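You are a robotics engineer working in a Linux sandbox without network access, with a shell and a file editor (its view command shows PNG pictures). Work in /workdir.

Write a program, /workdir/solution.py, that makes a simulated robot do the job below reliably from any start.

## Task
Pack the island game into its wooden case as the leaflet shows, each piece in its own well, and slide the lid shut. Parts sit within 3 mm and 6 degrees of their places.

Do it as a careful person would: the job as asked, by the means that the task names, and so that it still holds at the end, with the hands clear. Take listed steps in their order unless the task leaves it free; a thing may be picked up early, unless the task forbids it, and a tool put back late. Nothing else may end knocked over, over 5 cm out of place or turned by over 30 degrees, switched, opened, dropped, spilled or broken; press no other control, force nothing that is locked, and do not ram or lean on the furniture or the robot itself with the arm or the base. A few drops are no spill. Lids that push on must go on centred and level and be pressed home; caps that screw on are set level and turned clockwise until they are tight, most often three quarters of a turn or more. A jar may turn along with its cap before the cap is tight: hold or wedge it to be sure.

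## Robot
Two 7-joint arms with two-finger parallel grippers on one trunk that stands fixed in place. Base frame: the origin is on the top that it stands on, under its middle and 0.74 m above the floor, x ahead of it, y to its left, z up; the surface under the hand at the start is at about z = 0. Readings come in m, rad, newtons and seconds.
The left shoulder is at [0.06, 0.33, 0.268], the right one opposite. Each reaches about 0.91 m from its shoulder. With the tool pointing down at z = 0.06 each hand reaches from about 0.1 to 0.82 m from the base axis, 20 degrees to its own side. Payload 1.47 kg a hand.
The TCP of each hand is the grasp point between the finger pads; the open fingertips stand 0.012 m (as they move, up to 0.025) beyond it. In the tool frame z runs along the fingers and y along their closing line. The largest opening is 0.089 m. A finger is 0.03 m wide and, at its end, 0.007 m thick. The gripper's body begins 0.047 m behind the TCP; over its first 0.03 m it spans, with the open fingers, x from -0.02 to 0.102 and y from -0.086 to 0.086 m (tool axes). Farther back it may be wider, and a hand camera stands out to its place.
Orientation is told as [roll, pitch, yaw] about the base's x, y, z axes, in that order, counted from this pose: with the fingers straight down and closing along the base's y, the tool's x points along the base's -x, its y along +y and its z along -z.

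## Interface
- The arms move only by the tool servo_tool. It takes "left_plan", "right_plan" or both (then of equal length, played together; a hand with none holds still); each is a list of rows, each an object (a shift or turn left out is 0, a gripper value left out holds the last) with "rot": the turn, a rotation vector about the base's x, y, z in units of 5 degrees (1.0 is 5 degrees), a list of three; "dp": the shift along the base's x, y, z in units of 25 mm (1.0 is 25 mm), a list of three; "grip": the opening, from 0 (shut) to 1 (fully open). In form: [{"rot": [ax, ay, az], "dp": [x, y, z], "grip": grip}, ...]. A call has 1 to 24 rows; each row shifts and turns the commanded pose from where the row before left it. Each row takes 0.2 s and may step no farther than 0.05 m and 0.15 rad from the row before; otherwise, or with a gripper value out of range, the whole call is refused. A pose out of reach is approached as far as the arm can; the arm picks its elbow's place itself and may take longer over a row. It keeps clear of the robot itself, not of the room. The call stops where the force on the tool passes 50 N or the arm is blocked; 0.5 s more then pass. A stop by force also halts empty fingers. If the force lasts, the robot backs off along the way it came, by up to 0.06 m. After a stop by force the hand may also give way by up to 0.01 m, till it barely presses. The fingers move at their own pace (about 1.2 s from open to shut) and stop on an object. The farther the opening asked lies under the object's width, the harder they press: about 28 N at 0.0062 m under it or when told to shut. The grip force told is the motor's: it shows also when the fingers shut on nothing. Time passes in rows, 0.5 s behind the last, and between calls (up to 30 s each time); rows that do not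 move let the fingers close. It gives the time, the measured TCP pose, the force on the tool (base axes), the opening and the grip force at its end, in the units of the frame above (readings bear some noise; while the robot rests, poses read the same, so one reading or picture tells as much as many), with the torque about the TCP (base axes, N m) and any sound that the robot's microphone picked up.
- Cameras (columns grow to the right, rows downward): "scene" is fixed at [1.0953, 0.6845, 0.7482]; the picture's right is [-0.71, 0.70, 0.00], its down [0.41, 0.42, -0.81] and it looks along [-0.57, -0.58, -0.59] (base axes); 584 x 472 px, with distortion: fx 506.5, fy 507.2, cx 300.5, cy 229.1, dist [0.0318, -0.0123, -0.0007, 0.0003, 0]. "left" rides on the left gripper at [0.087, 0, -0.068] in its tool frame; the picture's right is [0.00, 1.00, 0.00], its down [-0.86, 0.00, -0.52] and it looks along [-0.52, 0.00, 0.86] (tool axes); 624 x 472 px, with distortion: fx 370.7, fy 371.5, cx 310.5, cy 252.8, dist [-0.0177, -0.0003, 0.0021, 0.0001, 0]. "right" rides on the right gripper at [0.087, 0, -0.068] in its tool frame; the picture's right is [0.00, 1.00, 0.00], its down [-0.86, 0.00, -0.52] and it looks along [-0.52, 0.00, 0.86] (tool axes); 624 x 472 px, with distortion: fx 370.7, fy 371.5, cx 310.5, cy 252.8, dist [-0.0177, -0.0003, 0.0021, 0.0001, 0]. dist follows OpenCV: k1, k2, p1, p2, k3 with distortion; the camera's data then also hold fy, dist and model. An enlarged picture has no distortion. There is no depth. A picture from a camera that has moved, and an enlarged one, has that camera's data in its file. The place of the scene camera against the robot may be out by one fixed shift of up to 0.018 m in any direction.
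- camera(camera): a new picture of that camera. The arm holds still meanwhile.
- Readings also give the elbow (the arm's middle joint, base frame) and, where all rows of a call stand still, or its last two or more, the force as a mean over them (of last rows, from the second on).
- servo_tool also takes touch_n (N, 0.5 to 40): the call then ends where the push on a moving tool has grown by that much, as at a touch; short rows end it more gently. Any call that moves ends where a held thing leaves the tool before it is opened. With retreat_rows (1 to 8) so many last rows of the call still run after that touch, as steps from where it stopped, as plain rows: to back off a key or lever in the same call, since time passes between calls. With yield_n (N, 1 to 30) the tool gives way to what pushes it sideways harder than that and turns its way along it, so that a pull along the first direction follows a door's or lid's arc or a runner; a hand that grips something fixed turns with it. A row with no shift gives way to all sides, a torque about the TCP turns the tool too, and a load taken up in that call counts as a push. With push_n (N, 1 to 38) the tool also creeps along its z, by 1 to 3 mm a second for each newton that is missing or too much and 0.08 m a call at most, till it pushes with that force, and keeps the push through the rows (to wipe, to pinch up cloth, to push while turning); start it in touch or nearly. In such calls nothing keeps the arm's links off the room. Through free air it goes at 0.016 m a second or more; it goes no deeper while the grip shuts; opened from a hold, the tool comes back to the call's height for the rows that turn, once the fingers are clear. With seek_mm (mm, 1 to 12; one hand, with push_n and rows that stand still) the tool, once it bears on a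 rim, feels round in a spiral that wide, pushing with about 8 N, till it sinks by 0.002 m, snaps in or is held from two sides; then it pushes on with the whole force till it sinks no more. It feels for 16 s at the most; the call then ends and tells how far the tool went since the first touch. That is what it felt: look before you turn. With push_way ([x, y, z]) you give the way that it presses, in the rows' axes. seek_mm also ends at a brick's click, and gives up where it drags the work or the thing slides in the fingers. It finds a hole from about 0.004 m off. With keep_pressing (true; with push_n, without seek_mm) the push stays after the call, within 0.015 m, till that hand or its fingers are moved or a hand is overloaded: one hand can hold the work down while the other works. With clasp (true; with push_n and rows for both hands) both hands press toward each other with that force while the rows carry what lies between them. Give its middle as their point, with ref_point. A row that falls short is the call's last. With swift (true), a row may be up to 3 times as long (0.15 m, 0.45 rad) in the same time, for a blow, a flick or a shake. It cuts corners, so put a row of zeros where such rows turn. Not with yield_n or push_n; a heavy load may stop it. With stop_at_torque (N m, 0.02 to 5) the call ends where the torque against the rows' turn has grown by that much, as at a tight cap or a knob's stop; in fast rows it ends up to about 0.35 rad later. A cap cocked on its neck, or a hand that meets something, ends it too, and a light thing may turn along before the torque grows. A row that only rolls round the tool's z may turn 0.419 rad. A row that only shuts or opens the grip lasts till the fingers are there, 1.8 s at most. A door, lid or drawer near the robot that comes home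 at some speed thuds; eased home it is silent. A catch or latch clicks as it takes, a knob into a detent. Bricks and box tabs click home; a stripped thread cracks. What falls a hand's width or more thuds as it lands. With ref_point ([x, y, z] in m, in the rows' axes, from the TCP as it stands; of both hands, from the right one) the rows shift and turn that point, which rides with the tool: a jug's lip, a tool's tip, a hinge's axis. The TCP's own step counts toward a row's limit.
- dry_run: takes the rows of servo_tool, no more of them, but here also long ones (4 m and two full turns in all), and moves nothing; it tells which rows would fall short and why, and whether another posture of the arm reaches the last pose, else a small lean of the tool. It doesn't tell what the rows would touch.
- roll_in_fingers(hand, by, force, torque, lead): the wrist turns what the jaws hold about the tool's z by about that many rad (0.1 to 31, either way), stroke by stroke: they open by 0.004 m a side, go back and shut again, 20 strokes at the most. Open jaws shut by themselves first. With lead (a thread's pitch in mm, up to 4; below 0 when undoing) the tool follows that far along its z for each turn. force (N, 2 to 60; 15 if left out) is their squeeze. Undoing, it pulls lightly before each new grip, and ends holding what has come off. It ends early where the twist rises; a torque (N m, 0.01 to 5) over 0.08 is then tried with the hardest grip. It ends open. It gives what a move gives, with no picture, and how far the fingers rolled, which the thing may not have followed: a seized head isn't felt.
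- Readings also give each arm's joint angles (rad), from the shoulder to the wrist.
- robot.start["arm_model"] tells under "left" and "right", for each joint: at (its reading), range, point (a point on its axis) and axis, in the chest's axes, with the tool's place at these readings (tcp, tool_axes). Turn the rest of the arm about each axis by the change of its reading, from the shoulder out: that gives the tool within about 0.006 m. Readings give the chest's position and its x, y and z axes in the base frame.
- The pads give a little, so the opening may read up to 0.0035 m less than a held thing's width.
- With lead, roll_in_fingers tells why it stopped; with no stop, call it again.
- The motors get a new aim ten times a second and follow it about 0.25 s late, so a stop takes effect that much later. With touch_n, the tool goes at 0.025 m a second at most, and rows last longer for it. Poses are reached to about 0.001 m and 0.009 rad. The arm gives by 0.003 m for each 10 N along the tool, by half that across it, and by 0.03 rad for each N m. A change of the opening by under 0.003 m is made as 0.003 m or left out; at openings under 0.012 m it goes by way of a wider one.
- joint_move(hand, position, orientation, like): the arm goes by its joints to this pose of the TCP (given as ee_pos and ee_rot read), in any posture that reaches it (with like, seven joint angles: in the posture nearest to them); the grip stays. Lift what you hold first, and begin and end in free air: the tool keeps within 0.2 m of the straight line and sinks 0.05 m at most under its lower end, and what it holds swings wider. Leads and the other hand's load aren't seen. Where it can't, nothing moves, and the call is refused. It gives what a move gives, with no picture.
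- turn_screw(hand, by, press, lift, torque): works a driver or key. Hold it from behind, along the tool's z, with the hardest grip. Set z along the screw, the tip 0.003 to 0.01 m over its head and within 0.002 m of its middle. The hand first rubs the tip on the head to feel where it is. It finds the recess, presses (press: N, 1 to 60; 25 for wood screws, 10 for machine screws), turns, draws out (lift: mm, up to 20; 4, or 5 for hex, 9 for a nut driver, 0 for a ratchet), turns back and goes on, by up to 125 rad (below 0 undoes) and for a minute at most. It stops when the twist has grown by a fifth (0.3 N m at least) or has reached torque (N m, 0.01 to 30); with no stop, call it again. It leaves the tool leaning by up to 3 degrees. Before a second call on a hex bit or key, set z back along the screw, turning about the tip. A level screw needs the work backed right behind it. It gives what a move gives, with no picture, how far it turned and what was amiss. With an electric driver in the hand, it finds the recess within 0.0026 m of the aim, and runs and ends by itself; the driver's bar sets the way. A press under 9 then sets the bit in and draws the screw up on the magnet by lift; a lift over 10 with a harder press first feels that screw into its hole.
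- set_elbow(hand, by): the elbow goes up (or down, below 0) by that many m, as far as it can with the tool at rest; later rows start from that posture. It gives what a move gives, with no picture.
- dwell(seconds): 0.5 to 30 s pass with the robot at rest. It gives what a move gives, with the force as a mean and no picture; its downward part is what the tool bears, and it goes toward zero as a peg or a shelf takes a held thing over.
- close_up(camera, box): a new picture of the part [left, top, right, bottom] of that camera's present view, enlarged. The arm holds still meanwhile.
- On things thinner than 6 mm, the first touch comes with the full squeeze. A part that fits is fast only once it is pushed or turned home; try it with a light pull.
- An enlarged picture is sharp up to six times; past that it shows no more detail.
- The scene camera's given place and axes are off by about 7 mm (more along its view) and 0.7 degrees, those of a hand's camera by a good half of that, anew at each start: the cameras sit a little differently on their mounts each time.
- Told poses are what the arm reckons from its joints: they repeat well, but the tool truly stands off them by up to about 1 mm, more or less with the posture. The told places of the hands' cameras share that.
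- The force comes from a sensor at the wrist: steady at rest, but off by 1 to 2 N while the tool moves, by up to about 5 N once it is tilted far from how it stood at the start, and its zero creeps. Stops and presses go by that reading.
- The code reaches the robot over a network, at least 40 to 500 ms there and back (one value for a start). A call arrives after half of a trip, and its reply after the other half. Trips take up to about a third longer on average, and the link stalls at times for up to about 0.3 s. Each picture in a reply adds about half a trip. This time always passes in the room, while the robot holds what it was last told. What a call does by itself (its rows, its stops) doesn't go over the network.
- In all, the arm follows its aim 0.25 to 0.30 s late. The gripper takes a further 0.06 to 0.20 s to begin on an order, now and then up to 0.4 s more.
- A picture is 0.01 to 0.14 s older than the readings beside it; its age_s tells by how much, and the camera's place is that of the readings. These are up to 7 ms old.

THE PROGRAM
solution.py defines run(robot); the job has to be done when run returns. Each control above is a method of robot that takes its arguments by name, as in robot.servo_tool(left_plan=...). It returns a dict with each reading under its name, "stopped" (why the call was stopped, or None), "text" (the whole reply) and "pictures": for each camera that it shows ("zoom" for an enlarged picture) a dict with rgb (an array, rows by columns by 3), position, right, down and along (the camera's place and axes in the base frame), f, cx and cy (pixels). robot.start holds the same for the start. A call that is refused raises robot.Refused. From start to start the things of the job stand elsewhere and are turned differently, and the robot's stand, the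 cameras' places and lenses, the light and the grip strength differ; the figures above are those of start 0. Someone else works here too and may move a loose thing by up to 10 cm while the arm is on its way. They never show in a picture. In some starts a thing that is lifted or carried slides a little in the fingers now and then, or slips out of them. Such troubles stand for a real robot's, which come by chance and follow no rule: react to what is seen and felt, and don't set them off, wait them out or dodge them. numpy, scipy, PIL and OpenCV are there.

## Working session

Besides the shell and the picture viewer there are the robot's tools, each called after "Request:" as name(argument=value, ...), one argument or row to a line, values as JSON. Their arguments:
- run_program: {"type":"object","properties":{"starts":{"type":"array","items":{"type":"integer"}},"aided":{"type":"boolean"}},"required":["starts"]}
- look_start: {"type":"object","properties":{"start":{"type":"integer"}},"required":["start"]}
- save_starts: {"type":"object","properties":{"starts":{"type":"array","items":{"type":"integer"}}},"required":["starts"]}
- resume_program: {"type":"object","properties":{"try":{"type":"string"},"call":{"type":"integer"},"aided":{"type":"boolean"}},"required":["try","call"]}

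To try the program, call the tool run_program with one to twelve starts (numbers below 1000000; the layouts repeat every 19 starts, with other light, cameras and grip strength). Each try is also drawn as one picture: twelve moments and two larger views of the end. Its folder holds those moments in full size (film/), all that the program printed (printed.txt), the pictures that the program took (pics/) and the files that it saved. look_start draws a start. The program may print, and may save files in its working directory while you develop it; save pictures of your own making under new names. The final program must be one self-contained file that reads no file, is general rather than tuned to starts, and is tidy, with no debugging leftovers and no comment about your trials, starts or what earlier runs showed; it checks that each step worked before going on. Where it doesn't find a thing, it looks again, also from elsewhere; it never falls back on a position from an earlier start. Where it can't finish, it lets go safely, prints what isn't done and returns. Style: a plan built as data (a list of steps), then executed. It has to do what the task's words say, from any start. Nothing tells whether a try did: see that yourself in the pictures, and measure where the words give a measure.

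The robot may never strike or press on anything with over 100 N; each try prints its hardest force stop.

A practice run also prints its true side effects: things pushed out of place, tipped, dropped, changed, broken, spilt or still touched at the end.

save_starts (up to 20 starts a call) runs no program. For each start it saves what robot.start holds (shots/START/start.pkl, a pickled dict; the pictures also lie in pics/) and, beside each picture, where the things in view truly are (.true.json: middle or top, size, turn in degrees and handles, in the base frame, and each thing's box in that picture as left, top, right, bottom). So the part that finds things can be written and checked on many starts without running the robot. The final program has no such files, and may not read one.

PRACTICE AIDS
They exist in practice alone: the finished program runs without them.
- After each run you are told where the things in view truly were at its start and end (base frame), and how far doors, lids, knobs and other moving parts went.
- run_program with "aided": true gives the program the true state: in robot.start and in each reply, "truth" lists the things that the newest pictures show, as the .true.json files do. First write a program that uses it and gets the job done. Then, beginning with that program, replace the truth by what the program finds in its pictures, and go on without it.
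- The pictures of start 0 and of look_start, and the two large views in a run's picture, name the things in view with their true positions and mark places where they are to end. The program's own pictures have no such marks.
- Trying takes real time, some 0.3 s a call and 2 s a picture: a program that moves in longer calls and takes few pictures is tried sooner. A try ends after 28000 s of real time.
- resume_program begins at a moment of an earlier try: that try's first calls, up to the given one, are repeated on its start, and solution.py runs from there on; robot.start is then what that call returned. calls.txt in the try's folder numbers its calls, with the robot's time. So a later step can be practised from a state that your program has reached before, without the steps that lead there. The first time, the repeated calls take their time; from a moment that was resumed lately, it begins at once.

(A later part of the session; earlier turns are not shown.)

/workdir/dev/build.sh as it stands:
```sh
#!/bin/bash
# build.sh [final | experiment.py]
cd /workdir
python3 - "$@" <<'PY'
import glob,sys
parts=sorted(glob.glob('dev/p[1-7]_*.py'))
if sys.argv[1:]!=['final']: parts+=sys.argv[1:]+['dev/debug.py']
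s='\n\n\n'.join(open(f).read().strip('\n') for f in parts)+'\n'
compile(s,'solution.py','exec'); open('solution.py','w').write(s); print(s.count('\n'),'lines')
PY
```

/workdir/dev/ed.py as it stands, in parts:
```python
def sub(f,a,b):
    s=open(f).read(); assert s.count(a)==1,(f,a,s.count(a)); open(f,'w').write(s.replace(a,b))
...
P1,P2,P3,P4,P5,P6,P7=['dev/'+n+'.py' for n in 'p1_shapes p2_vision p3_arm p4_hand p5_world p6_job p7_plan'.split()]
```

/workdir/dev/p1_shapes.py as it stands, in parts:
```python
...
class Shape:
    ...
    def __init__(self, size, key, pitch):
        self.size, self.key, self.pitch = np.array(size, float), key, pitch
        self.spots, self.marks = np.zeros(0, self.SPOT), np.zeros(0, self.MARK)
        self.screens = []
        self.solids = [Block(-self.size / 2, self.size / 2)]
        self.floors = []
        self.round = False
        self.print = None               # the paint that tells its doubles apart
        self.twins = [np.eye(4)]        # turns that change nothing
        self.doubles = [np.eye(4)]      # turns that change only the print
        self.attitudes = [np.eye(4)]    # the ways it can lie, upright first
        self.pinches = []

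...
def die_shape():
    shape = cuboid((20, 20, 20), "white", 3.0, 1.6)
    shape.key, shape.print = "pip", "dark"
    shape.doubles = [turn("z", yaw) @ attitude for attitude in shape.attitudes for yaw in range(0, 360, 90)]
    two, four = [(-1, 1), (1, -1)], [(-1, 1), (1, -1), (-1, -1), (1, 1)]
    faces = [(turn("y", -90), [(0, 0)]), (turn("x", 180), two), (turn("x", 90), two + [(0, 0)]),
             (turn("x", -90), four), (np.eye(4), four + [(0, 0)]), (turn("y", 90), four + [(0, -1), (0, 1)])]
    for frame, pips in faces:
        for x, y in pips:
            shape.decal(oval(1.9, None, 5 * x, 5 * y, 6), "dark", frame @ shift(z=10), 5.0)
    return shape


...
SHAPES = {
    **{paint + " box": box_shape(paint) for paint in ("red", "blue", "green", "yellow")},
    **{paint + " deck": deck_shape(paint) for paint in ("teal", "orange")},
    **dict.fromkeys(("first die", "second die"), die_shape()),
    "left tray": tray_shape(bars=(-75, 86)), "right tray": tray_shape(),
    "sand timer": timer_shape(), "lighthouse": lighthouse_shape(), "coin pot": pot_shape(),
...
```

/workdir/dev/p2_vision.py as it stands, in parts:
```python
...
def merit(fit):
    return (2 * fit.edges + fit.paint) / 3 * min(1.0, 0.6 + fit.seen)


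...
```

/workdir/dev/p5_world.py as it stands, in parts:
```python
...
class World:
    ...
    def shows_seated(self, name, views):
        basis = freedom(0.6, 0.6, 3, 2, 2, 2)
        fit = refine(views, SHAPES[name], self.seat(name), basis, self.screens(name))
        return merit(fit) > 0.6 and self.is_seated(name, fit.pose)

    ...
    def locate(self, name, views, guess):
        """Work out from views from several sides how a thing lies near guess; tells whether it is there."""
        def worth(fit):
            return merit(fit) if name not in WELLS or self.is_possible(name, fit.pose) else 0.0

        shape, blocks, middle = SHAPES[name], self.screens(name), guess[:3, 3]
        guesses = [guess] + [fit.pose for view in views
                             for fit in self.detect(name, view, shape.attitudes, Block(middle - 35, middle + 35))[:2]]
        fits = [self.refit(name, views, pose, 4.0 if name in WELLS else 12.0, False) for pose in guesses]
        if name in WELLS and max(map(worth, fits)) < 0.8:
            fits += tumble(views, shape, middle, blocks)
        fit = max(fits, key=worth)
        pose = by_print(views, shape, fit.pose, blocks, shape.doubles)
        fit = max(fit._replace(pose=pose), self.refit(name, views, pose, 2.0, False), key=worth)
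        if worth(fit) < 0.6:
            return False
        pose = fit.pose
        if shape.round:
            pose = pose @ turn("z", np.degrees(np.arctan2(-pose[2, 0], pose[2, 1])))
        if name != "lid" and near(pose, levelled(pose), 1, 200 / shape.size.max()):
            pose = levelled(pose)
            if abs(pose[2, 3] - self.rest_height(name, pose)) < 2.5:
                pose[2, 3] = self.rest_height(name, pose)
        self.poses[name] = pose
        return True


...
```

```bash
cd /workdir && sed -n 351,700p dev/p6_job.py; cat dev/p7_plan.py
```

```text
    def hold_at(self, hand, pose):
        """Lift the held big thing to the pose, and again if it is seen to have slid down in the fingers."""
        name = hand.load.name
        for _ in range(4):
            self.measure_load(hand, hand.view())
            tip = apply(inverse(hand.load.pose), (0, 0, finger_reach(hand.gap)))
            if tip[2] > 0.8 * SHAPES[name].size[2]:
                break
            if near(self.poses[name], pose, 5, 4):
                return
            if hand.move(pose @ inverse(hand.load.pose), step=8, touch_n=12):
                break
        self.abandon(hand)
        raise Trouble(f"the {name} does not stay in the fingers")

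    def bring(self, hand, goal):
        """Bring the big thing that the hand holds over goal."""
        poses = self.swing(hand, hand.load.name, hand.load.pose, goal)
        if poses is None:
            raise Trouble(f"there is no way to carry the {hand.load.name}")
        self.hold_at(hand, poses[0])
        for pose in poses[1:]:
            self.travel(hand, pose @ inverse(hand.load.pose))
            self.hold_at(hand, pose)

    def hover(self, hand, goal):
        """Bring the held piece through free air over goal; returns the view from there."""
        self.engage(hand)
        tool = goal @ inverse(hand.load.pose)
        self.travel(hand, self.raised(hand, tool), tool)
        view = hand.view()
        self.measure_load(hand, view)
        return view

    def lay(self, hand, goal):
        """Set the held piece down outside its well."""
        self.hover(hand, goal)
        hand.move(self.raised(hand, goal @ inverse(hand.load.pose), FREE - 6))
        self.put_down(hand, goal)

    def draw_out(self, name):
        """Draw a piece a little way towards more room, with the closed fingers resting lightly on it."""
        hand = self.nearer_hand(self.poses[name][:3, 3])
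        way, tools = self.world.strokes(name)
        tool = next((tool for tool in tools if self.reaches(hand, tool)), None)
        if tool is None:
            raise Trouble(f"there is no way to take the {name}")
        self.engage(hand)
        self.travel(hand, self.raised(hand, tool, FREE + 12), tool)
        hand.set_gap(0)
        if hand.move(shift(z=6) @ tool, touch_n=4) is None:
            hand.move(shift(z=-4) @ tool, step=1, touch_n=2)
            hand.move(shift(*way) @ hand.pose, step=2, push_n=3)
        self.rise(hand)
        self.glance("case")


class Packer(Worker):
    """The steps of the job."""

    def __init__(self, robot):
        super().__init__(robot)
        self.stand = None               # the pose of the case when it was last found to stand well
        self.handled = set()

    def find_leaflet(self):
        """Find the leaflet's stand between the shoulders, which the arms have to keep clear of."""
        starts = [shift(x, y) @ turn("z", yaw) for x, y, yaw in grid((200, 250), range(-160, 161, 40), (83, 97))]
        for yaw in (180, 160, 200, 140, 220):
            view = self.look(self.right, (250, 0, 90), 480, yaw, 45)
            fit = max((refine([view], SHAPES["leaflet"], start, freedom(15, 15, 6, 1, 1, 5)) for start in starts),
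                      key=merit)
            if fit.edges > 0.72:
                self.poses["leaflet"] = fit.pose
                return
        raise Trouble("the leaflet is nowhere to be seen")

    def find_case(self):
        if not any(self.spot("case", view, slack=6.0) for view in self.vantages(None)):
            raise Trouble("the case is nowhere to be seen")

    def calibrate(self, side):
        """Work out how a hand's camera truly sits and sees colours, from four views of the case."""
        hand, fits = getattr(self, side), []
        for aside, distance, yaw in ((-30, 270, 90), (30, 270, 270), (-70, 200, 180), (70, 200, 180)):
            view = self.look(hand, self.poses["case"][:3, 3] + [0, aside, 30], distance, yaw, 26)
            fits.append(self.world.refit("case", [view], self.poses["case"], 6.0, False))
            if fits[-1].edges < 0.7:
                self.find_case()
                raise Trouble("the case has moved")
        mount, case, misfit = solve_mount([match for fit in fits for match in fit.matches], self.poses["case"])
        if misfit > 0.9:
            raise Trouble(f"the views of the {side} camera do not agree")
        hand.mount, self.poses["case"] = mount, case
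        hand.gains = hand.gains * np.median([fit.matches[0][0].balance(fit.pose) for fit in fits], axis=0)

    def lid_trouble(self, pose):
        """How much room and reach would be missing for the packing and the lid if the case stood at pose."""
        lid_way = apply(pose, Block((-130, -125, 60), (370, 125, 100)).frame())
        far_well, handle = apply(pose, [(89, 0, 0), (360, 0, 0)])
        return (np.maximum(-self.world.clearances(lid_way, "case", "lid"), 0).max()
                + sum(max(np.linalg.norm(point[:2] - hand.arm.shoulder[:2]) - 650, 0)
                      for hand, point in ((self.right, far_well), (self.left, handle), (self.left, pose[:3, 3]))))

    def arrange_case(self):
        """Stand the case between the trays with its open end to the left, where the lid has room to slide in."""
        def cost(pose):
            tight = np.maximum(10 - self.world.clearances(apply(pose, outline), "case")[1:], 0).max()
            return 10 * tight + self.lid_trouble(pose) + np.linalg.norm(pose[:3, 3] - MIDDLE) / 20

        if self.stand is not None and "case" in self.poses and near(self.poses["case"], self.stand, 15, 6):
            return
        if not self.glance("case") or self.stand is not None:
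            self.take_stock("case")
        case, outline = self.poses["case"], Block((-120, -85, 3), (120, 85, 64)).frame()
        goal = min((shift(x, y) @ turn("z", 90) for x, y in grid(range(440, 521, 20), range(-140, 141, 7))), key=cost)
        if (lean(case) > 0.5 or case[2, 3] > 2 or abs(wrap(heading(case) - 90)) > 15
                or self.lid_trouble(case) > self.lid_trouble(goal) + 10):
            hand = self.left if case[1, 3] + goal[1, 3] > 0 else self.right
            hand = self.carry("case", [hand, self.other(hand)], goal)
            self.put_down(hand, goal)
            if not self.glance("case"):
                raise Trouble("the case does not stand where it should")
        self.stand = self.poses["case"]

    def plan_move(self, name, seats):
        """A hand, a grip and a goal for a piece, and whether that is one of the seats; None if it cannot be taken.

        Where it cannot go straight to a seat, it goes to a tray: upright if possible, else on its side or upside down.
        """
        nearer = self.nearer_hand(self.poses[name][:3, 3])
        stages = [seats] + [self.world.resting_poses(name, tilt) for tilt in (0, 90, 180)]
        for goals, hand in itertools.product(stages, (nearer, self.other(nearer))):
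            plan = choose_grip(self.world, name, goals, functools.partial(self.reaches, hand))
            if plan:
                return hand, *plan, goals is seats
        return None

    def make_room(self, name):
        """Set aside a neighbour that leaves no room to grip the piece, or else draw the piece into the open."""
        self.world.failed_grips.clear()
        for neighbour in self.world.neighbours(name):
            packed = neighbour in self.world.packed
            if packed:
                self.world.note_loose(neighbour)
            plan = self.plan_move(neighbour, [])
            if plan:
                hand, grip, goal, _ = plan
                self.handled.add(neighbour)
                self.take(hand, neighbour, grip)
                self.lay(hand, goal)
                return
            if packed:
                self.world.note_packed(neighbour)
        self.draw_out(name)

    def insert(self, hand, twin, radius):
        """Lower the held piece into its well, trying all round at radius if it meets the rim; tells if it went in."""
        name = hand.load.name
        if not self.follow("case", self.hover(hand, self.world.seat(name) @ twin)):
            return False
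        tool, rim = self.world.seat(name) @ twin @ inverse(hand.load.pose), INSERT_TOP - WELLS[name].floor
        if self.world.crowding((shift(z=2) @ tool)[None], round(hand.gap), name)[0] == np.inf:
            raise Trouble(f"the {name} has slid too far in the fingers")
        inward = self.poses["case"][:3, 1] * 2.5 * (WELLS[name].y < -40)
        hand.move(shift(*inward) @ self.raised(hand, tool, FREE - 6))
        for x, y in [(0, 0), *oval(radius, sides=int(7 * radius))]:
            if hand.move(shift(x, y, rim + 2) @ tool, touch_n=4) is None:
                hand.move(shift(x, y, -1.5) @ tool, step=2, touch_n=3)
            self.check_load(hand)
            height = hand.pose[2, 3] - tool[2, 3]
            if rim + 1.5 <= height < rim + 4:       # the piece hangs lower in the fingers than it looked
                hand.load = hand.load._replace(pose=inverse(hand.pose) @ shift(z=rim - height) @ self.poses[name])
            if not rim - 4.5 < height < rim + 1.5:
                return height < rim
        return False

    def seat(self, hand, twin):
        """Put the held piece into its well and let go of it; tells whether it is then seen to sit there."""
        name = hand.load.name
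        if not any(self.insert(hand, twin, radius) for radius in (0.9, 1.6, 0.9, 2.4)):
            raise Trouble(f"the {name} does not go into its well")
        self.release(hand, RELEASE)
        self.rise(hand)
        hand.set_gap(OPEN)
        view = hand.view()
        return self.follow("case", view) and self.world.shows_seated(name, [view])

    def advance(self, name):
        """Make one move that gets a piece nearer to sitting in its well; tells whether it is then seen there."""
        plan = self.plan_move(name, [self.world.seat(name) @ twin for twin in SHAPES[name].twins])
        if plan is None or len(self.world.failed_grips) > 1:
            self.make_room(name)
            return False
        hand, grip, goal, final = plan
        self.take(hand, name, grip)
        if not final:
            self.lay(hand, goal)
        return final and self.seat(hand, inverse(self.world.seat(name)) @ goal)

    def pack(self, name):
        """Put a piece into its well, in several moves if it has fallen over; returns how many it took."""
        self.arrange_case()
        if name in self.handled or not self.glance(name):
            self.glance("case")
            self.examine(name)
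            self.take_stock(name)
        self.handled.add(name)
        moves = 0
        while not self.world.is_seated(name, self.poses[name]):
            if moves == 6:
                raise Trouble(f"the {name} does not sit in its well")
            moves += 1
            if self.advance(name):
                break
            self.examine(name)
        self.world.note_packed(name)
        return moves

    def strays(self):
        """The pieces that fresh views do not show in their wells."""
        self.glance("case")
        middle = apply(self.poses["case"], (0, 0, 30))
        views = [self.look(self.left, middle, 250, yaw, 25) for yaw in (120, 240)]
        if not all(self.follow("case", view) for view in views):
            raise Trouble("the case has moved")
        for name in list(self.world.packed):
            self.world.note_loose(name)
            if self.world.shows_seated(name, views):
                self.world.note_packed(name)
        return [name for name in WELLS if name not in self.world.packed]

    def review(self):
        """See that each piece still sits in its well, and put back any that does not."""
        if sum(self.pack(name) for name in self.strays()):
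            raise Trouble("a piece had to be put back")

    def sight_lid(self, along):
        """See with the right camera, at that part of the case, how it stands to the held lid; returns the way to go."""
        case = self.poses["case"]
        view = self.look(self.right, apply(case, (along, 0, 50)), 320, heading(case), 42)
        self.measure_load(self.left, self.left.view())
        if not self.follow("case", view):
            raise Trouble("the case has moved")
        held = self.poses["lid"]
        fits = (self.world.refit("lid", [view], held, spread, False) for spread in (3.0, 10.0, 1.5))
        seen = next((fit.pose for fit in fits if merit(fit) > 0.7), None)
        if seen is None:
            raise Trouble("the lid is not where the hand should hold it")
        self.poses["case"] = footprint(held @ LID_NOSE) @ inverse(footprint(seen @ LID_NOSE)) @ self.poses["case"]
        return self.world.lid_shortfall()

    def steer_lid(self, short, lift=0.6):
        """Move the held lid along the line of the grooves; tells whether it went freely."""
        stopped = self.left.move(self.world.lid_place(short, lift) @ inverse(self.left.load.pose), step=5, touch_n=2.5)
        self.check_load(self.left)
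        return not stopped

    def slide_lid(self, distance, force):
        """Push the held lid along its grooves, with no more than that force."""
        self.left.move(shift(*-distance * self.poses["case"][:3, 0]) @ self.left.aim, step=5, touch_n=force)
        self.check_load(self.left)

    def enter_lid(self, aside):
        """Bring the held lid's nose into the mouth of the grooves, aiming that much aside; tells whether it went in."""
        self.steer_lid(LID_CLEAR - 6, 2.5)
        self.sight_lid(110)
        self.poses["case"] = self.poses["case"] @ shift(y=aside)
        self.steer_lid(LID_CLEAR - 11, 2.5)
        self.steer_lid(LID_ENTERED - 6, 2.5)
        return self.world.lid_shortfall() < LID_ENTERED

    def feed_lid(self):
        """Bring the lid to the case's open end, unless it lies there, and feed its nose into the grooves."""
        if "lid" in self.handled:
            self.examine("lid")
            self.glance("case")
        self.handled.add("lid")
        if self.world.lid_shortfall() < LID_ENTERED:
            self.take(self.left, "lid", BIG_GRIPS["lid"][0])
            self.steer_lid(self.world.lid_shortfall())
        else:
            self.arrange_case()
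            self.examine("lid")
            self.carry("lid", [self.left], self.world.lid_place(LID_CLEAR, 3))
            self.sight_lid(110)
            if not any(self.enter_lid(aside) for aside in (0, 0.9, -0.9, 1.8, -1.8)):
                raise Trouble("the lid does not enter its grooves")
        if self.world.lid_shortfall() > LID_FED:
            if self.steer_lid(min(self.world.lid_shortfall(), LID_FED + 20)):
                self.steer_lid(LID_FED - 20)
            if self.sight_lid(110) > LID_FED + 25:
                raise Trouble("the lid sticks in its grooves")

    def shut_lid(self):
        """Slide the lid up to the far wall, bit by bit, then let go of it and see that it is shut."""
        hand = self.left
        if not hand.load:
            self.feed_lid()
        for _ in range(12):
            short = self.sight_lid(-20)
            if not 0.8 < short < np.inf:
                break
            self.slide_lid(*((min(short - 5, 45), 4.5) if short > 9 else (short + 2, 2.5)))
        self.release(hand, 10)
        self.rise(hand)
        middle = apply(self.poses["case"], (-30, 0, LEDGE))
        views = [self.look(hand, middle, 260, heading(self.poses["case"]) + swing, 35) for swing in (0, 60)]
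        if not (self.world.track("lid", views) and self.world.track("case", views, 7.0)
                and abs(self.world.lid_shortfall()) < 1.5):
            raise Trouble("the lid is not shut")

    def withdraw(self):
        """Park both hands, empty."""
        for hand in self.hands:
            if hand.load:
                self.abandon(hand)
            self.park(hand)

    def let_go(self):
        """Put whatever a hand holds back where it came from."""
        for hand in (hand for hand in self.hands if hand.load):
            self.check_load(hand)
            name, origin = hand.load.name, hand.load.origin
            if name in WELLS:
                self.lay(hand, origin)
                continue
            self.park(self.other(hand))
            if name == "lid" and self.world.lid_shortfall() < LID_CLEAR:
                self.slide_lid(self.world.lid_shortfall() - LID_CLEAR, 8)
            self.bring(hand, origin)
            self.put_down(hand, origin)
# ---------------------------------------------------------------------- plan

Step = namedtuple("Step", "aim action arguments")
ATTEMPTS = 8

PLAN = [
    Step("find the leaflet", Packer.find_leaflet, ()),
    Step("find the case", Packer.find_case, ()),
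    Step("check the right camera against the case", Packer.calibrate, ("right",)),
    Step("find the leaflet more exactly", Packer.find_leaflet, ()),
    Step("find the things on the right", Packer.survey,
         ("right", ("red box", "blue box", "green box", "yellow box", "teal deck", "orange deck", "sand timer",
                    "lighthouse", "first die"))),
    Step("check the left camera against the case", Packer.calibrate, ("left",)),
    Step("find the things on the left", Packer.survey, ("left", ("lid", "coin pot", "second die"))),
    Step("stand the case so that the lid can slide in", Packer.arrange_case, ()),
    *[Step(f"put the {name} into its well", Packer.pack, (name,)) for name in WELLS],
    Step("see that all pieces sit in their wells", Packer.review, ()),
    Step("feed the lid into its grooves", Packer.feed_lid, ()),
    Step("slide the lid shut", Packer.shut_lid, ()),
    Step("take the hands away", Packer.withdraw, ()),
]
GIVING_UP = [
    Step("put back what is held", Packer.let_go, ()),
    Step("take the hands away", Packer.withdraw, ()),
]


def carry_out(robot, packer, step):
    """Do one step, starting it afresh whenever it goes wrong; tells whether it is done."""
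    for attempt in range(ATTEMPTS):
        try:
            if attempt:
                packer.let_go()
            step.action(packer, *step.arguments)
            return True
        except (Trouble, robot.Refused) as trouble:
            print(f"Trying to {step.aim}: {trouble}.")
    return False


def run(robot):
    packer = Packer(robot)
    for number, step in enumerate(PLAN):
        if not carry_out(robot, packer, step):
            for last_step in GIVING_UP:
                carry_out(robot, packer, last_step)
            print("Not done: " + "; ".join(left.aim for left in PLAN[number:]) + ".")
            return
    print("The game is packed and the lid is shut.")
```

```bash
cd /workdir && cat dev/t43.py dev/t44.py dev/ed.py dev/debug.py dev/vt.py; cat dev/faults.py
```

```text
import glob,re,collections
R=collections.defaultdict(list)
for f in glob.glob('runs/01[4-9]*/log.txt')+glob.glob('runs/0[2-9]*/log.txt'):
    for e,p,s,m,n,r in re.findall(r'e(\S+) p(\S+) s(\S+) m(\S+)\n *shows_seated (\w+ \w+) .*=> (\w+)',open(f).read()):
        R[n,r].append((float(m),float(e),float(p),float(s),f[5:-8]))
for k in sorted(R): print(k,len(R[k]),sorted(R[k])[:2] if k[1]=='True' else R[k])
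from t29 import *
import collections
R=collections.defaultdict(list)
for d in sorted(glob.glob('runs/020*')):
    V,s,calls=runviews(d)
    r=globals()['R'] 
    class Q: start=s
    W=World()
    for n,v in V.items():
        if not v.snap or 'case' not in v.snap['poses'] or not v.snap['stand'] is not None or n%3: continue
        W.poses.clear(); W.poses['case']=v.snap['poses']['case']; W.packed=set(v.snap['packed']); W.shapes['case']=CaseShape(W.packed)
        for k in WELLS:
            if k in W.packed or k in v.snap['handled'] or not v.sees(W.seat(k)[None,:3,3],W.walls(k),30)[0]: continue
            f=refine([v],SHAPES[k],W.seat(k),freedom(.6,.6,3,2,2,2),W.screens(k))
            R[k].append((round(merit(f),2),bool(W.is_seated(k,f.pose))))
for k in R: print(k,len(R[k]),max(R[k]),max([x for x in R[k] if x[1]],default=0))
def sub(f,a,b):
    s=open(f).read(); assert s.count(a)==1,(f,a,s.count(a)); open(f,'w').write(s.replace(a,b))
def span(f,a,b,new):
    s=open(f).read(); i=s.index(a); j=s.index(b,i) if b else len(s); open(f,'w').write(s[:i]+new+s[j:])
P1,P2,P3,P4,P5,P6,P7=['dev/'+n+'.py' for n in 'p1_shapes p2_vision p3_arm p4_hand p5_world p6_job p7_plan'.split()]
# ---- dev only
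import pickle as _pk, time as _tm, traceback as _tb, contextlib as _cl
np.set_printoptions(suppress=True,linewidth=200)
def _ps(p): return '(%.1f %.1f %.1f y%.1f l%.1f)'%(*p[:3,3],heading(p),lean(p))
def _ts(p): return '(%.1f %.1f %.1f y%.1f l%.1f)'%(*p[:3,3],tool_yaw(p),lean(p@DOWN))
def _s(x):
    if isinstance(x,Fit): return '%s e%.2f p%.2f s%.2f m%.2f'%(_ps(x.pose),x.edges,x.paint,x.seen,merit(x))
    if isinstance(x,np.ndarray) and x.shape==(4,4): return _ts(x) if x[2,2]<-.3 else _ps(x)
    if isinstance(x,np.ndarray): return str(x.round(2)) if x.size<9 else 'arr'
    if isinstance(x,Hand): return x.name
    if isinstance(x,View): return 'V%s'%getattr(x,'n','?')
    if isinstance(x,(list,tuple)): return '['+' '.join(_s(k) for k in x[:4])+']'
    if isinstance(x,float): return '%.2f'%x
    if isinstance(x,(Block,Shape,Worker,World)) or callable(x): return ''
    return str(x)[:110]
_D=[0]; _CALLS=[]; _PK=[None]
def _wrap(o,n,pre=False):
    f=o[n] if isinstance(o,dict) else getattr(o,n,None)
    if f is None: return
    def g(*a,**k):
        t=' '.join(x for x in map(_s,a) if x)
        if a and isinstance(a[0],Worker): _PK[0]=a[0]
        if pre: print(' '*_D[0]+'>',n,t)
        _D[0]+=1
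        try: r=f(*a,**k)
        finally: _D[0]-=1
        if not pre: print(' '*_D[0]+n,t,'=>',_s(r))
        elif r is not None: print(' '*_D[0]+'<',n,_s(r))
        return r
    o.__setitem__(n,g) if isinstance(o,dict) else setattr(o,n,g)
for _c in (Worker,Packer):
    for _n,_f in list(vars(_c).items()):
        if callable(_f) and _n not in ('__init__','other','nearer_hand','room','posture','raised','rise','engage','park','travel','lid_trouble','read_print','check_load','vantages','swing','look','seat_error','reaches','holder','lid_place','is_seated','lid_offset','lowest','looker','hold_at'): _wrap(_c,_n,True)
for _n in ('detect','refit','shows_seated','lid_shortfall'): _wrap(World,_n)
_wrap(World,'locate',True)
PLAN=[s._replace(action=getattr(Packer,s.action.__name__)) for s in PLAN]
for _n in ('solve_mount','find_tray','choose_grip','tumble'):
    def _mk(n,f):
        def g(*a,**k):
            r=f(*a,**k); print(' '*_D[0]+n,'=>',_s(r) if n!='solve_mount' else ((twist_to(np.eye(4),r[0])*[1,1,1,57.3,57.3,57.3]).round(2),_s(r[1:]))); return r
        return g
    globals()[_n]=_mk(_n,globals()[_n])
_rf=refine
def refine(*a,**k):
    r=_rf(*a,**k)
    import sys
    f=sys._getframe(1)
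    while f.f_code.co_name.startswith('<'): f=f.f_back
    if f.f_code.co_name not in ('detect','refit','tumble','find_leaflet') and not (f.f_code.co_name=='fit_from' and f.f_back.f_code.co_name[0]=='<'): print(' '*_D[0]+'refine',_s(a[0]),_s(a[2]),'=>',_s(r))
    return r
_vi=View.__init__
def _vinit(s,p,*a,**k): _vi(s,p,*a,**k); s.n=len(_CALLS)
View.__init__=_vinit
class _Rec:
    def __init__(s,r): s.r=r; s.start=r.start; s.Refused=r.Refused
    def __getattr__(s,n):
        def g(**k):
            try: r=getattr(s.r,n)(**k)
            except s.r.Refused as e: print(' '*_D[0]+'REFUSED',n,e); _CALLS.append((n,k,None,None)); raise
            r=dict(r); P=_PK[0]
            _CALLS.append((n,k,r,P and dict(packed=set(P.world.packed),handled=set(P.handled),stand=P.stand,lost=dict(P.world.lost),offsets={h.name:list(h.offsets) for h in P.hands},poses={a:b.copy() for a,b in P.poses.items()},hands={h.name:(h.mount,h.gains,h.load and tuple(h.load)) for h in (P.left,P.right)})))
            h=k.get('hand') or ('left' if 'left_plan' in k else 'right' if 'right_plan' in k else None)
            if h:
                p=rigid(Rotation.from_euler('xyz',r[h+'_ee_rot']).as_matrix(),1000*np.array(r[h+'_ee_pos']))@DOWN
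                o={a:b for a,b in k.items() if a not in('hand','position','orientation','like',h+'_plan')}
                print(' '*_D[0]+'#%d t%.0f %s %s'%(len(_CALLS),r['time_s'],h[0],n[0]),_ts(p),'F',*r[h+'_contact_force'],'T',*r[h+'_torque'],'g%.1f/%.0f'%(1000*r[h+'_finger_gap'],r[h+'_grasp_force']),'q3 %.2f'%r[h+'_joint angles'][2],o or '',(r['stopped'] or '')[15:90].split(';')[0],*[l for l in r['text'].split('\n') if 'sound' in l or 'heard' in l])
            return r
        return g
def _restore(P,snap):
    P.poses.update(snap['poses']); W=P.world
    W.packed=set(snap.get('packed',[n for n in WELLS if n not in P.poses])); W.shapes['case']=CaseShape(W.packed)
    P.handled=set(snap.get('handled',W.packed)); P.stand=snap.get('stand',P.poses['case']); W.lost=snap.get('lost',{})
    for h in P.hands: h.offsets=snap.get('offsets',{}).get(h.name,[0.])
    for h in (P.left,P.right):
        h.mount,h.gains,l=snap['hands'][h.name]; h.load=l and Load(*l)
_run=globals().get('experiment',run)
def run(robot):
    import io
    o=io.StringIO(); t=_tm.process_time()
    with _cl.redirect_stdout(o):
        try: _run(_Rec(robot))
        except Exception: _tb.print_exc(file=o); print('CRASH')
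    open('log.txt','w').write(o.getvalue())
    _pk.dump((dict(robot.start),_CALLS),open('calls.pkl','wb'))
    L=[l.split(': ',1)[1] if l.startswith('Trying') else l[:150] for l in o.getvalue().split('\n') if l.startswith(('Trying','Not done','The game','CRASH')) and not('slipped' in l and '_Faulty' in globals())]
    print(' '.join(k+('x%d'%len(g))*(len(g)>1) for k,g in ((k,list(g)) for k,g in itertools.groupby(L))),'cpu %.0f'%(_tm.process_time()-t))
def _resume(robot,d,i=-1,first=None):
    st,calls=_pk.load(open('/workdir/runs/%s/calls.pkl'%d,'rb'))
    if first: st=_pk.load(open('/workdir/runs/%s/calls.pkl'%first,'rb'))[0]
    robot.start={**st,**{k:v for k,v in dict(robot.start).items() if k!='pictures'}}
    P=Packer(robot); _restore(P,calls[i][3]); _PK[0]=P; return P
def _tr(r):
    print('TRUTH',[(t['name'][:9],t['centre'],t['yaw'],t.get('tilt')) for t in r.get('truth') or [] if 'lid' in t['name'] or 'case' in t['name']])
import glob,pickle,json,time,sys
for f in sorted(glob.glob('dev/p[1-6]_*.py')): exec(compile(open(f).read(),f,'exec'))
from mont import mont
def tool(st,h): return rigid(Rotation.from_euler('xyz',st[h+'_ee_rot']).as_matrix(),1000*np.array(st[h+'_ee_pos']))@DOWN
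def mkview(p,st,h,mount=np.eye(4)): return View(p,mount,[b.at(tool(st,h)) for b in finger_blocks(1000*st[h+'_finger_gap'])] if h!='scene' else [])
def load(f,mount=np.eye(4)):
    p=pickle.load(open(f,'rb')); v=mkview(p,p['state'],p['cam'],mount); v.p=p; return v
def draw(v,items,blocks=(),sc=1):
    im=cv2.resize(np.clip(v.rgb,0,255).astype('u1')[:,:,::-1],None,fx=sc,fy=sc,interpolation=cv2.INTER_CUBIC)
    for sh,pose in items:
        c=Contour(v,sh,pose,blocks)
        for p,o in zip(c.pixels,c.outline): cv2.circle(im,tuple(np.rint(((p+.5)*sc-.5)*16).astype(int).tolist()),16,(0,255,0) if o else (255,0,255),-1,cv2.LINE_AA,4)
    return im
def ps(p): return '%s yaw %.2f lean %.1f'%(p[:3,3].round(2),heading(p),lean(p))
def fs(f): return '%s e%.2f p%.2f s%.2f'%(ps(f.pose),f.edges,f.paint,f.seen)
np.set_printoptions(suppress=True,linewidth=200)
def truth(s):
    T={}
    for c in ('scene','left','right'):
        for t in json.load(open('shots/%d/pics/000_%s.true.json'%(s,c)))['things']:
            T[t['name'],tuple(t['centre'])]=t
    return tposes(list(T.values()))
def tposes(T):
    P={}; bx=[t for t in T if t['name']=='player box']; dk=[t for t in T if 'deck' in t['name']]
    def pose(t,z=None,dy=0): c=1000*np.array(t['centre']); return shift(c[0],c[1],c[2] if z is None else z)@turn('z',t['yaw']+dy)
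    for n,t in zip(('red box','blue box','green box','yellow box'),bx): P[n]=pose(t)
    for n,t in zip(('teal deck','orange deck'),dk): P[n]=pose(t)
    for t in T:
        n=t['name']
        if 'case' in n: P['case']=pose(t,0)
        if 'lid' in n: P['lid']=pose(t)@shift(z=-10.5)
        if 'leaflet' in n: P['leaflet']=pose(t,0)@shift(y=-26.5)
        if 'tray' in n: P['left tray' if t['centre'][1]>0 else 'right tray']=pose(t,0)
        if 'die' in n: P['second die' if t['centre'][1]>0.1 else 'first die']=pose(t)
        if 'timer' in n: P['sand timer']=pose(t,None,-90)
        if 'pawn' in n: P['lighthouse']=pose(t)
        if 'pot' in n: P['coin pot']=pose(t)
    return P
def runviews(d,final=True):
    """{call number: View} with the last mount; also start and calls."""
    start,calls=pickle.load(open(d+'/calls.pkl','rb'))
    st=dict(start); last=[c[3] for c in calls if c[3]][-1]; V={}
    for i,(n,k,r,s) in enumerate(calls):
        if r is None: continue
        if n in('camera','close_up'):
            h=k['camera']; m,g,l=(last if final else s)['hands'][h]
            v=View(r['pictures'][h if n=='camera' else 'zoom'],m,[b.at(tool(st,h)) for b in finger_blocks(1000*st[h+'_finger_gap'])],g)
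            v.h=h; v.tool=tool(st,h); v.snap=s; v.truth=r.get('truth'); v.raw=r['pictures'][h if n=='camera' else 'zoom']['rgb']; v.st=dict(st); V[i+1]=v
        else: st.update(r)
    return V,start,calls
# dev only: drop held pieces on purpose, to practise the recovery
_P_DROP=0.8; _DROPPED=set()
class _Faulty:
    def __init__(s,r): s.r=r; s.start=r.start; s.Refused=r.Refused; s.rng=np.random.default_rng(int(abs(r.start['left_ee_pos'][0]*1e5+r.start['pictures']['left']['f']*1e3)))
    def __getattr__(s,n): return getattr(s.r,n)
    def joint_move(s,**k):
        h=getattr(_PK[0],k['hand']); L=h.load
        if L and L.name in _WHAT and L.name not in _DROPPED:
            if L.name in WELLS or s.rng.random()<.45: _DROPPED.add(L.name)
            else: return s.r.joint_move(**k)
            if s.rng.random()<_P_DROP or L.name not in WELLS:
                goal=rigid(Rotation.from_euler('xyz',k['orientation']).as_matrix(),1000*np.array(k['position']))@DOWN
                t=twist_to(h.pose,goal); t[3:]*=min(1,.5/max(np.linalg.norm(t[3:]),1e-6)); n=max(int(np.linalg.norm(t[:3])/s.rng.uniform(25,45))+1,5)
                i=max(0,min(n,int(s.rng.integers(-1,n+2))-2))
                rows=[{'dp':(t[:3]/n/25).tolist(),'rot':(np.degrees(t[3:])/n/5).tolist()} for _ in range(min(n,i+3))]+[{}]
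                rows[i]={**rows[i],'grip':min(1,(h.gap+4)/OPEN)}
                print('FAULT',L.name,i,n)
                s.r.servo_tool(**{h.name+'_plan':rows})
                r=dict(s.r.servo_tool(**{h.name+'_plan':[{'grip':max(0,L.width-7)/OPEN}]})); r['stopped']='fault'; return r
        return s.r.joint_move(**k)
_WHAT={*WELLS,"lid"}
_plain=run
def experiment(robot):
    global ATTEMPTS; ATTEMPTS=5
    robot=_Faulty(robot); P=Packer(robot); bad=[]
    for step in PLAN:
        if bad and step.action.__name__!='pack' and 'well' not in step.aim or bad and 'all' in step.aim.split(): break
        if not carry_out(robot,P,step):
            bad.append(step.aim)
            for last in GIVING_UP: carry_out(robot,P,last)
    print('Not done' if bad else 'The game is packed',*bad)
```

```bash
cd /workdir && cat > dev/t45.py <<'E'
import glob,re,collections
for f in sorted(glob.glob('runs/01[4-9]*/log.txt')+glob.glob('runs/0[2-9]*/log.txt')):
    L=open(f).read().split('\n'); out=[]
    for i,l in enumerate(L):
        m=re.match(r' *> locate (\w+ ?\w*) \[',l)
        if m:
            j=i+1
            while j<len(L) and '< locate' not in L[j]: j+=1
            ms=[float(x) for k in L[i:j] if 'refit' in k for x in re.findall(r' m(\d\.\d+)',k)]
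            out.append('%s %.2f%s'%(m.group(1)[:8],ms[-1],'' if 'True' in L[j] else 'F'))
    print(f[5:-8],'|'.join(o for o in out if not o.startswith('lid')))
E
python3 dev/t45.py
```

```text
014_start13 
014_start14 
014_start15 
014_start6 
015_start16 red box 0.76|red box 0.96|red box 0.96|red box 0.96
015_start18 green bo 0.95|green bo 0.95|green bo 0.94|green bo 0.91|teal dec 0.79|orange d 0.42F|orange d 0.71|orange d 0.75|orange d 0.73|orange d 0.75|orange d 0.75|orange d 0.70|orange d 0.74
016_start18 
017_start20 red box 0.96|blue box 0.97|blue box 0.97|green bo 0.94|green bo 0.94|green bo 0.95|green bo 0.95|green bo 0.92|yellow b 0.89|orange d 0.90|orange d 0.89|orange d 0.88|sand tim 0.88|lighthou 0.78|coin pot 0.82|coin pot 0.77|first di 0.54F|first di 0.86|first di 0.89|first di 0.86|first di 0.87|second d 0.80|second d 0.75
017_start23 blue box 0.77|green bo 0.47F|green bo 0.47F|green bo 0.67|blue box 0.74|green bo 0.66|blue box 0.74|green bo 0.63|blue box 0.74|green bo 0.55|green bo 0.69|green bo 0.67|green bo 0.67|green bo 0.68|yellow b 0.90|green bo 0.67|yellow b 0.95|yellow b 0.95|teal dec 0.95|green bo 0.78|blue box 0.45|teal dec 0.96|teal dec 0.96|green bo 0.78|blue box 0.78|teal dec 0.96|green bo 0.80|teal dec 0.96|green bo 0.77|teal dec 0.94|orange d 0.93|green bo 0.77|sand tim 0.92|green bo 0.82|coin pot 0.76|green bo 0.77|blue box 0.68|coin pot 0.78|coin pot 0.77|coin pot 0.79|coin pot 0.78|coin pot 0.75|coin pot 0.79|green bo 0.79|coin pot 0.80|coin pot 0.79|coin pot 0.79|coin pot 0.79|coin pot 0.78|coin pot 0.77|green bo 0.72|coin pot 0.79|coin pot 0.79|coin pot 0.79|coin pot 0.82|coin pot 0.76|coin pot 0.78|green bo 0.70|coin pot 0.78|coin pot 0.76|coin pot 0.80|coin pot 0.79|coin pot 0.75|second d 0.79|green bo 0.71
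017_start31 blue box 0.95|yellow b 0.95|teal dec 0.95|teal dec 0.94|teal dec 0.95|teal dec 0.95|teal dec 0.91|orange d 0.89|sand tim 0.80|sand tim 0.91|coin pot 0.86|coin pot 0.86
017_start35 green bo 0.96|yellow b 0.96|teal dec 0.96|teal dec 0.95|teal dec 0.95|teal dec 0.95|teal dec 0.95|teal dec 0.95|lighthou 0.85|lighthou 0.80|first di 0.85|first di 0.85|first di 0.85|second d 0.89|second d 0.89|second d 0.90
018_start1 
019_start10 lighthou 0.87|lighthou 0.87|lighthou 0.83|lighthou 0.88|lighthou 0.84|lighthou 0.87|lighthou 0.87|lighthou 0.88|lighthou 0.85|lighthou 0.78
020_start100 
020_start101 lighthou 0.79|second d 0.85
020_start102 blue box 0.99|blue box 0.98
020_start103 teal dec 0.90
020_start104 
020_start105 
020_start106 
020_start107 
021_start40 lighthou 0.84
021_start43 orange d 0.38F|orange d 0.73|lighthou 0.70|lighthou 0.62
021_start45 lighthou 0.81
021_start48 sand tim 0.89|lighthou 0.88|lighthou 0.88|lighthou 0.78|coin pot 0.85|coin pot 0.85
022_start40 lighthou 0.85
022_start46 sand tim 0.90
022_start47 sand tim 0.86|lighthou 0.84|lighthou 0.77
022_start48 sand tim 0.89|lighthou 0.85|lighthou 0.81
023_start20 red box 0.96|blue box 0.96|blue box 0.93|green bo 0.96|yellow b 0.89|orange d 0.89|sand tim 0.90|lighthou 0.78|lighthou 0.79|coin pot 0.80|coin pot 0.88|coin pot 0.80|first di 0.93|first di 0.91|first di 0.83|second d 0.89
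023_start23 blue box 0.95|green bo 0.92|green bo 0.91|green bo 0.96|yellow b 0.43F|yellow b 0.90|teal dec 0.94|orange d 0.93|lighthou 0.76|first di 0.91|first di 0.92|second d 0.89|second d 0.90|second d 0.77
023_start49 red box 0.38F|red box 0.33F|red box 0.97|blue box 0.87|blue box 0.96|blue box 0.96|green bo 0.37F|green bo 0.98|yellow b 0.84|yellow b 0.93|teal dec 0.93|teal dec 0.93|teal dec 0.93|teal dec 0.93|teal dec 0.92|sand tim 0.87|lighthou 0.82|coin pot 0.75|coin pot 0.89|coin pot 0.85|first di 0.78|first di 0.88|second d 0.88|second d 0.69|second d 0.64|second d 0.96|second d 0.92|second d 0.97|second d 0.90|second d 0.90|second d 0.79
023_start52 red box 0.93|red box 0.96|blue box 0.40F|blue box 0.96|green bo 0.96|yellow b 0.88|teal dec 0.80|orange d 0.86|sand tim 0.85|lighthou 0.79|lighthou 0.81|first di 0.78|first di 0.90|first di 0.82|second d 0.80|second d 0.89|first di 0.82
```

```bash
cd /workdir && cat > /tmp/e.py <<'E'
exec(open('dev/ed.py').read())
sub(P1,'''        self.round = False
''','''        self.round = False
        self.proof = 0.6                # the merit above which a fit shows that it is there
''')
sub(P1,'''    shape.key, shape.print = "pip", "dark"
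''','''    shape.key, shape.print = "pip", "dark"
    shape.proof = 0.68                  # its empty well is a white square too
''')
sub(P5,'return merit(fit) > 0.6 and self.is_seated','return merit(fit) > SHAPES[name].proof and self.is_seated')
sub(P5,'if worth(fit) < 0.6:','if worth(fit) < shape.proof:')
E
python3 /tmp/e.py; dev/build.sh
```

```text
2201 lines
```

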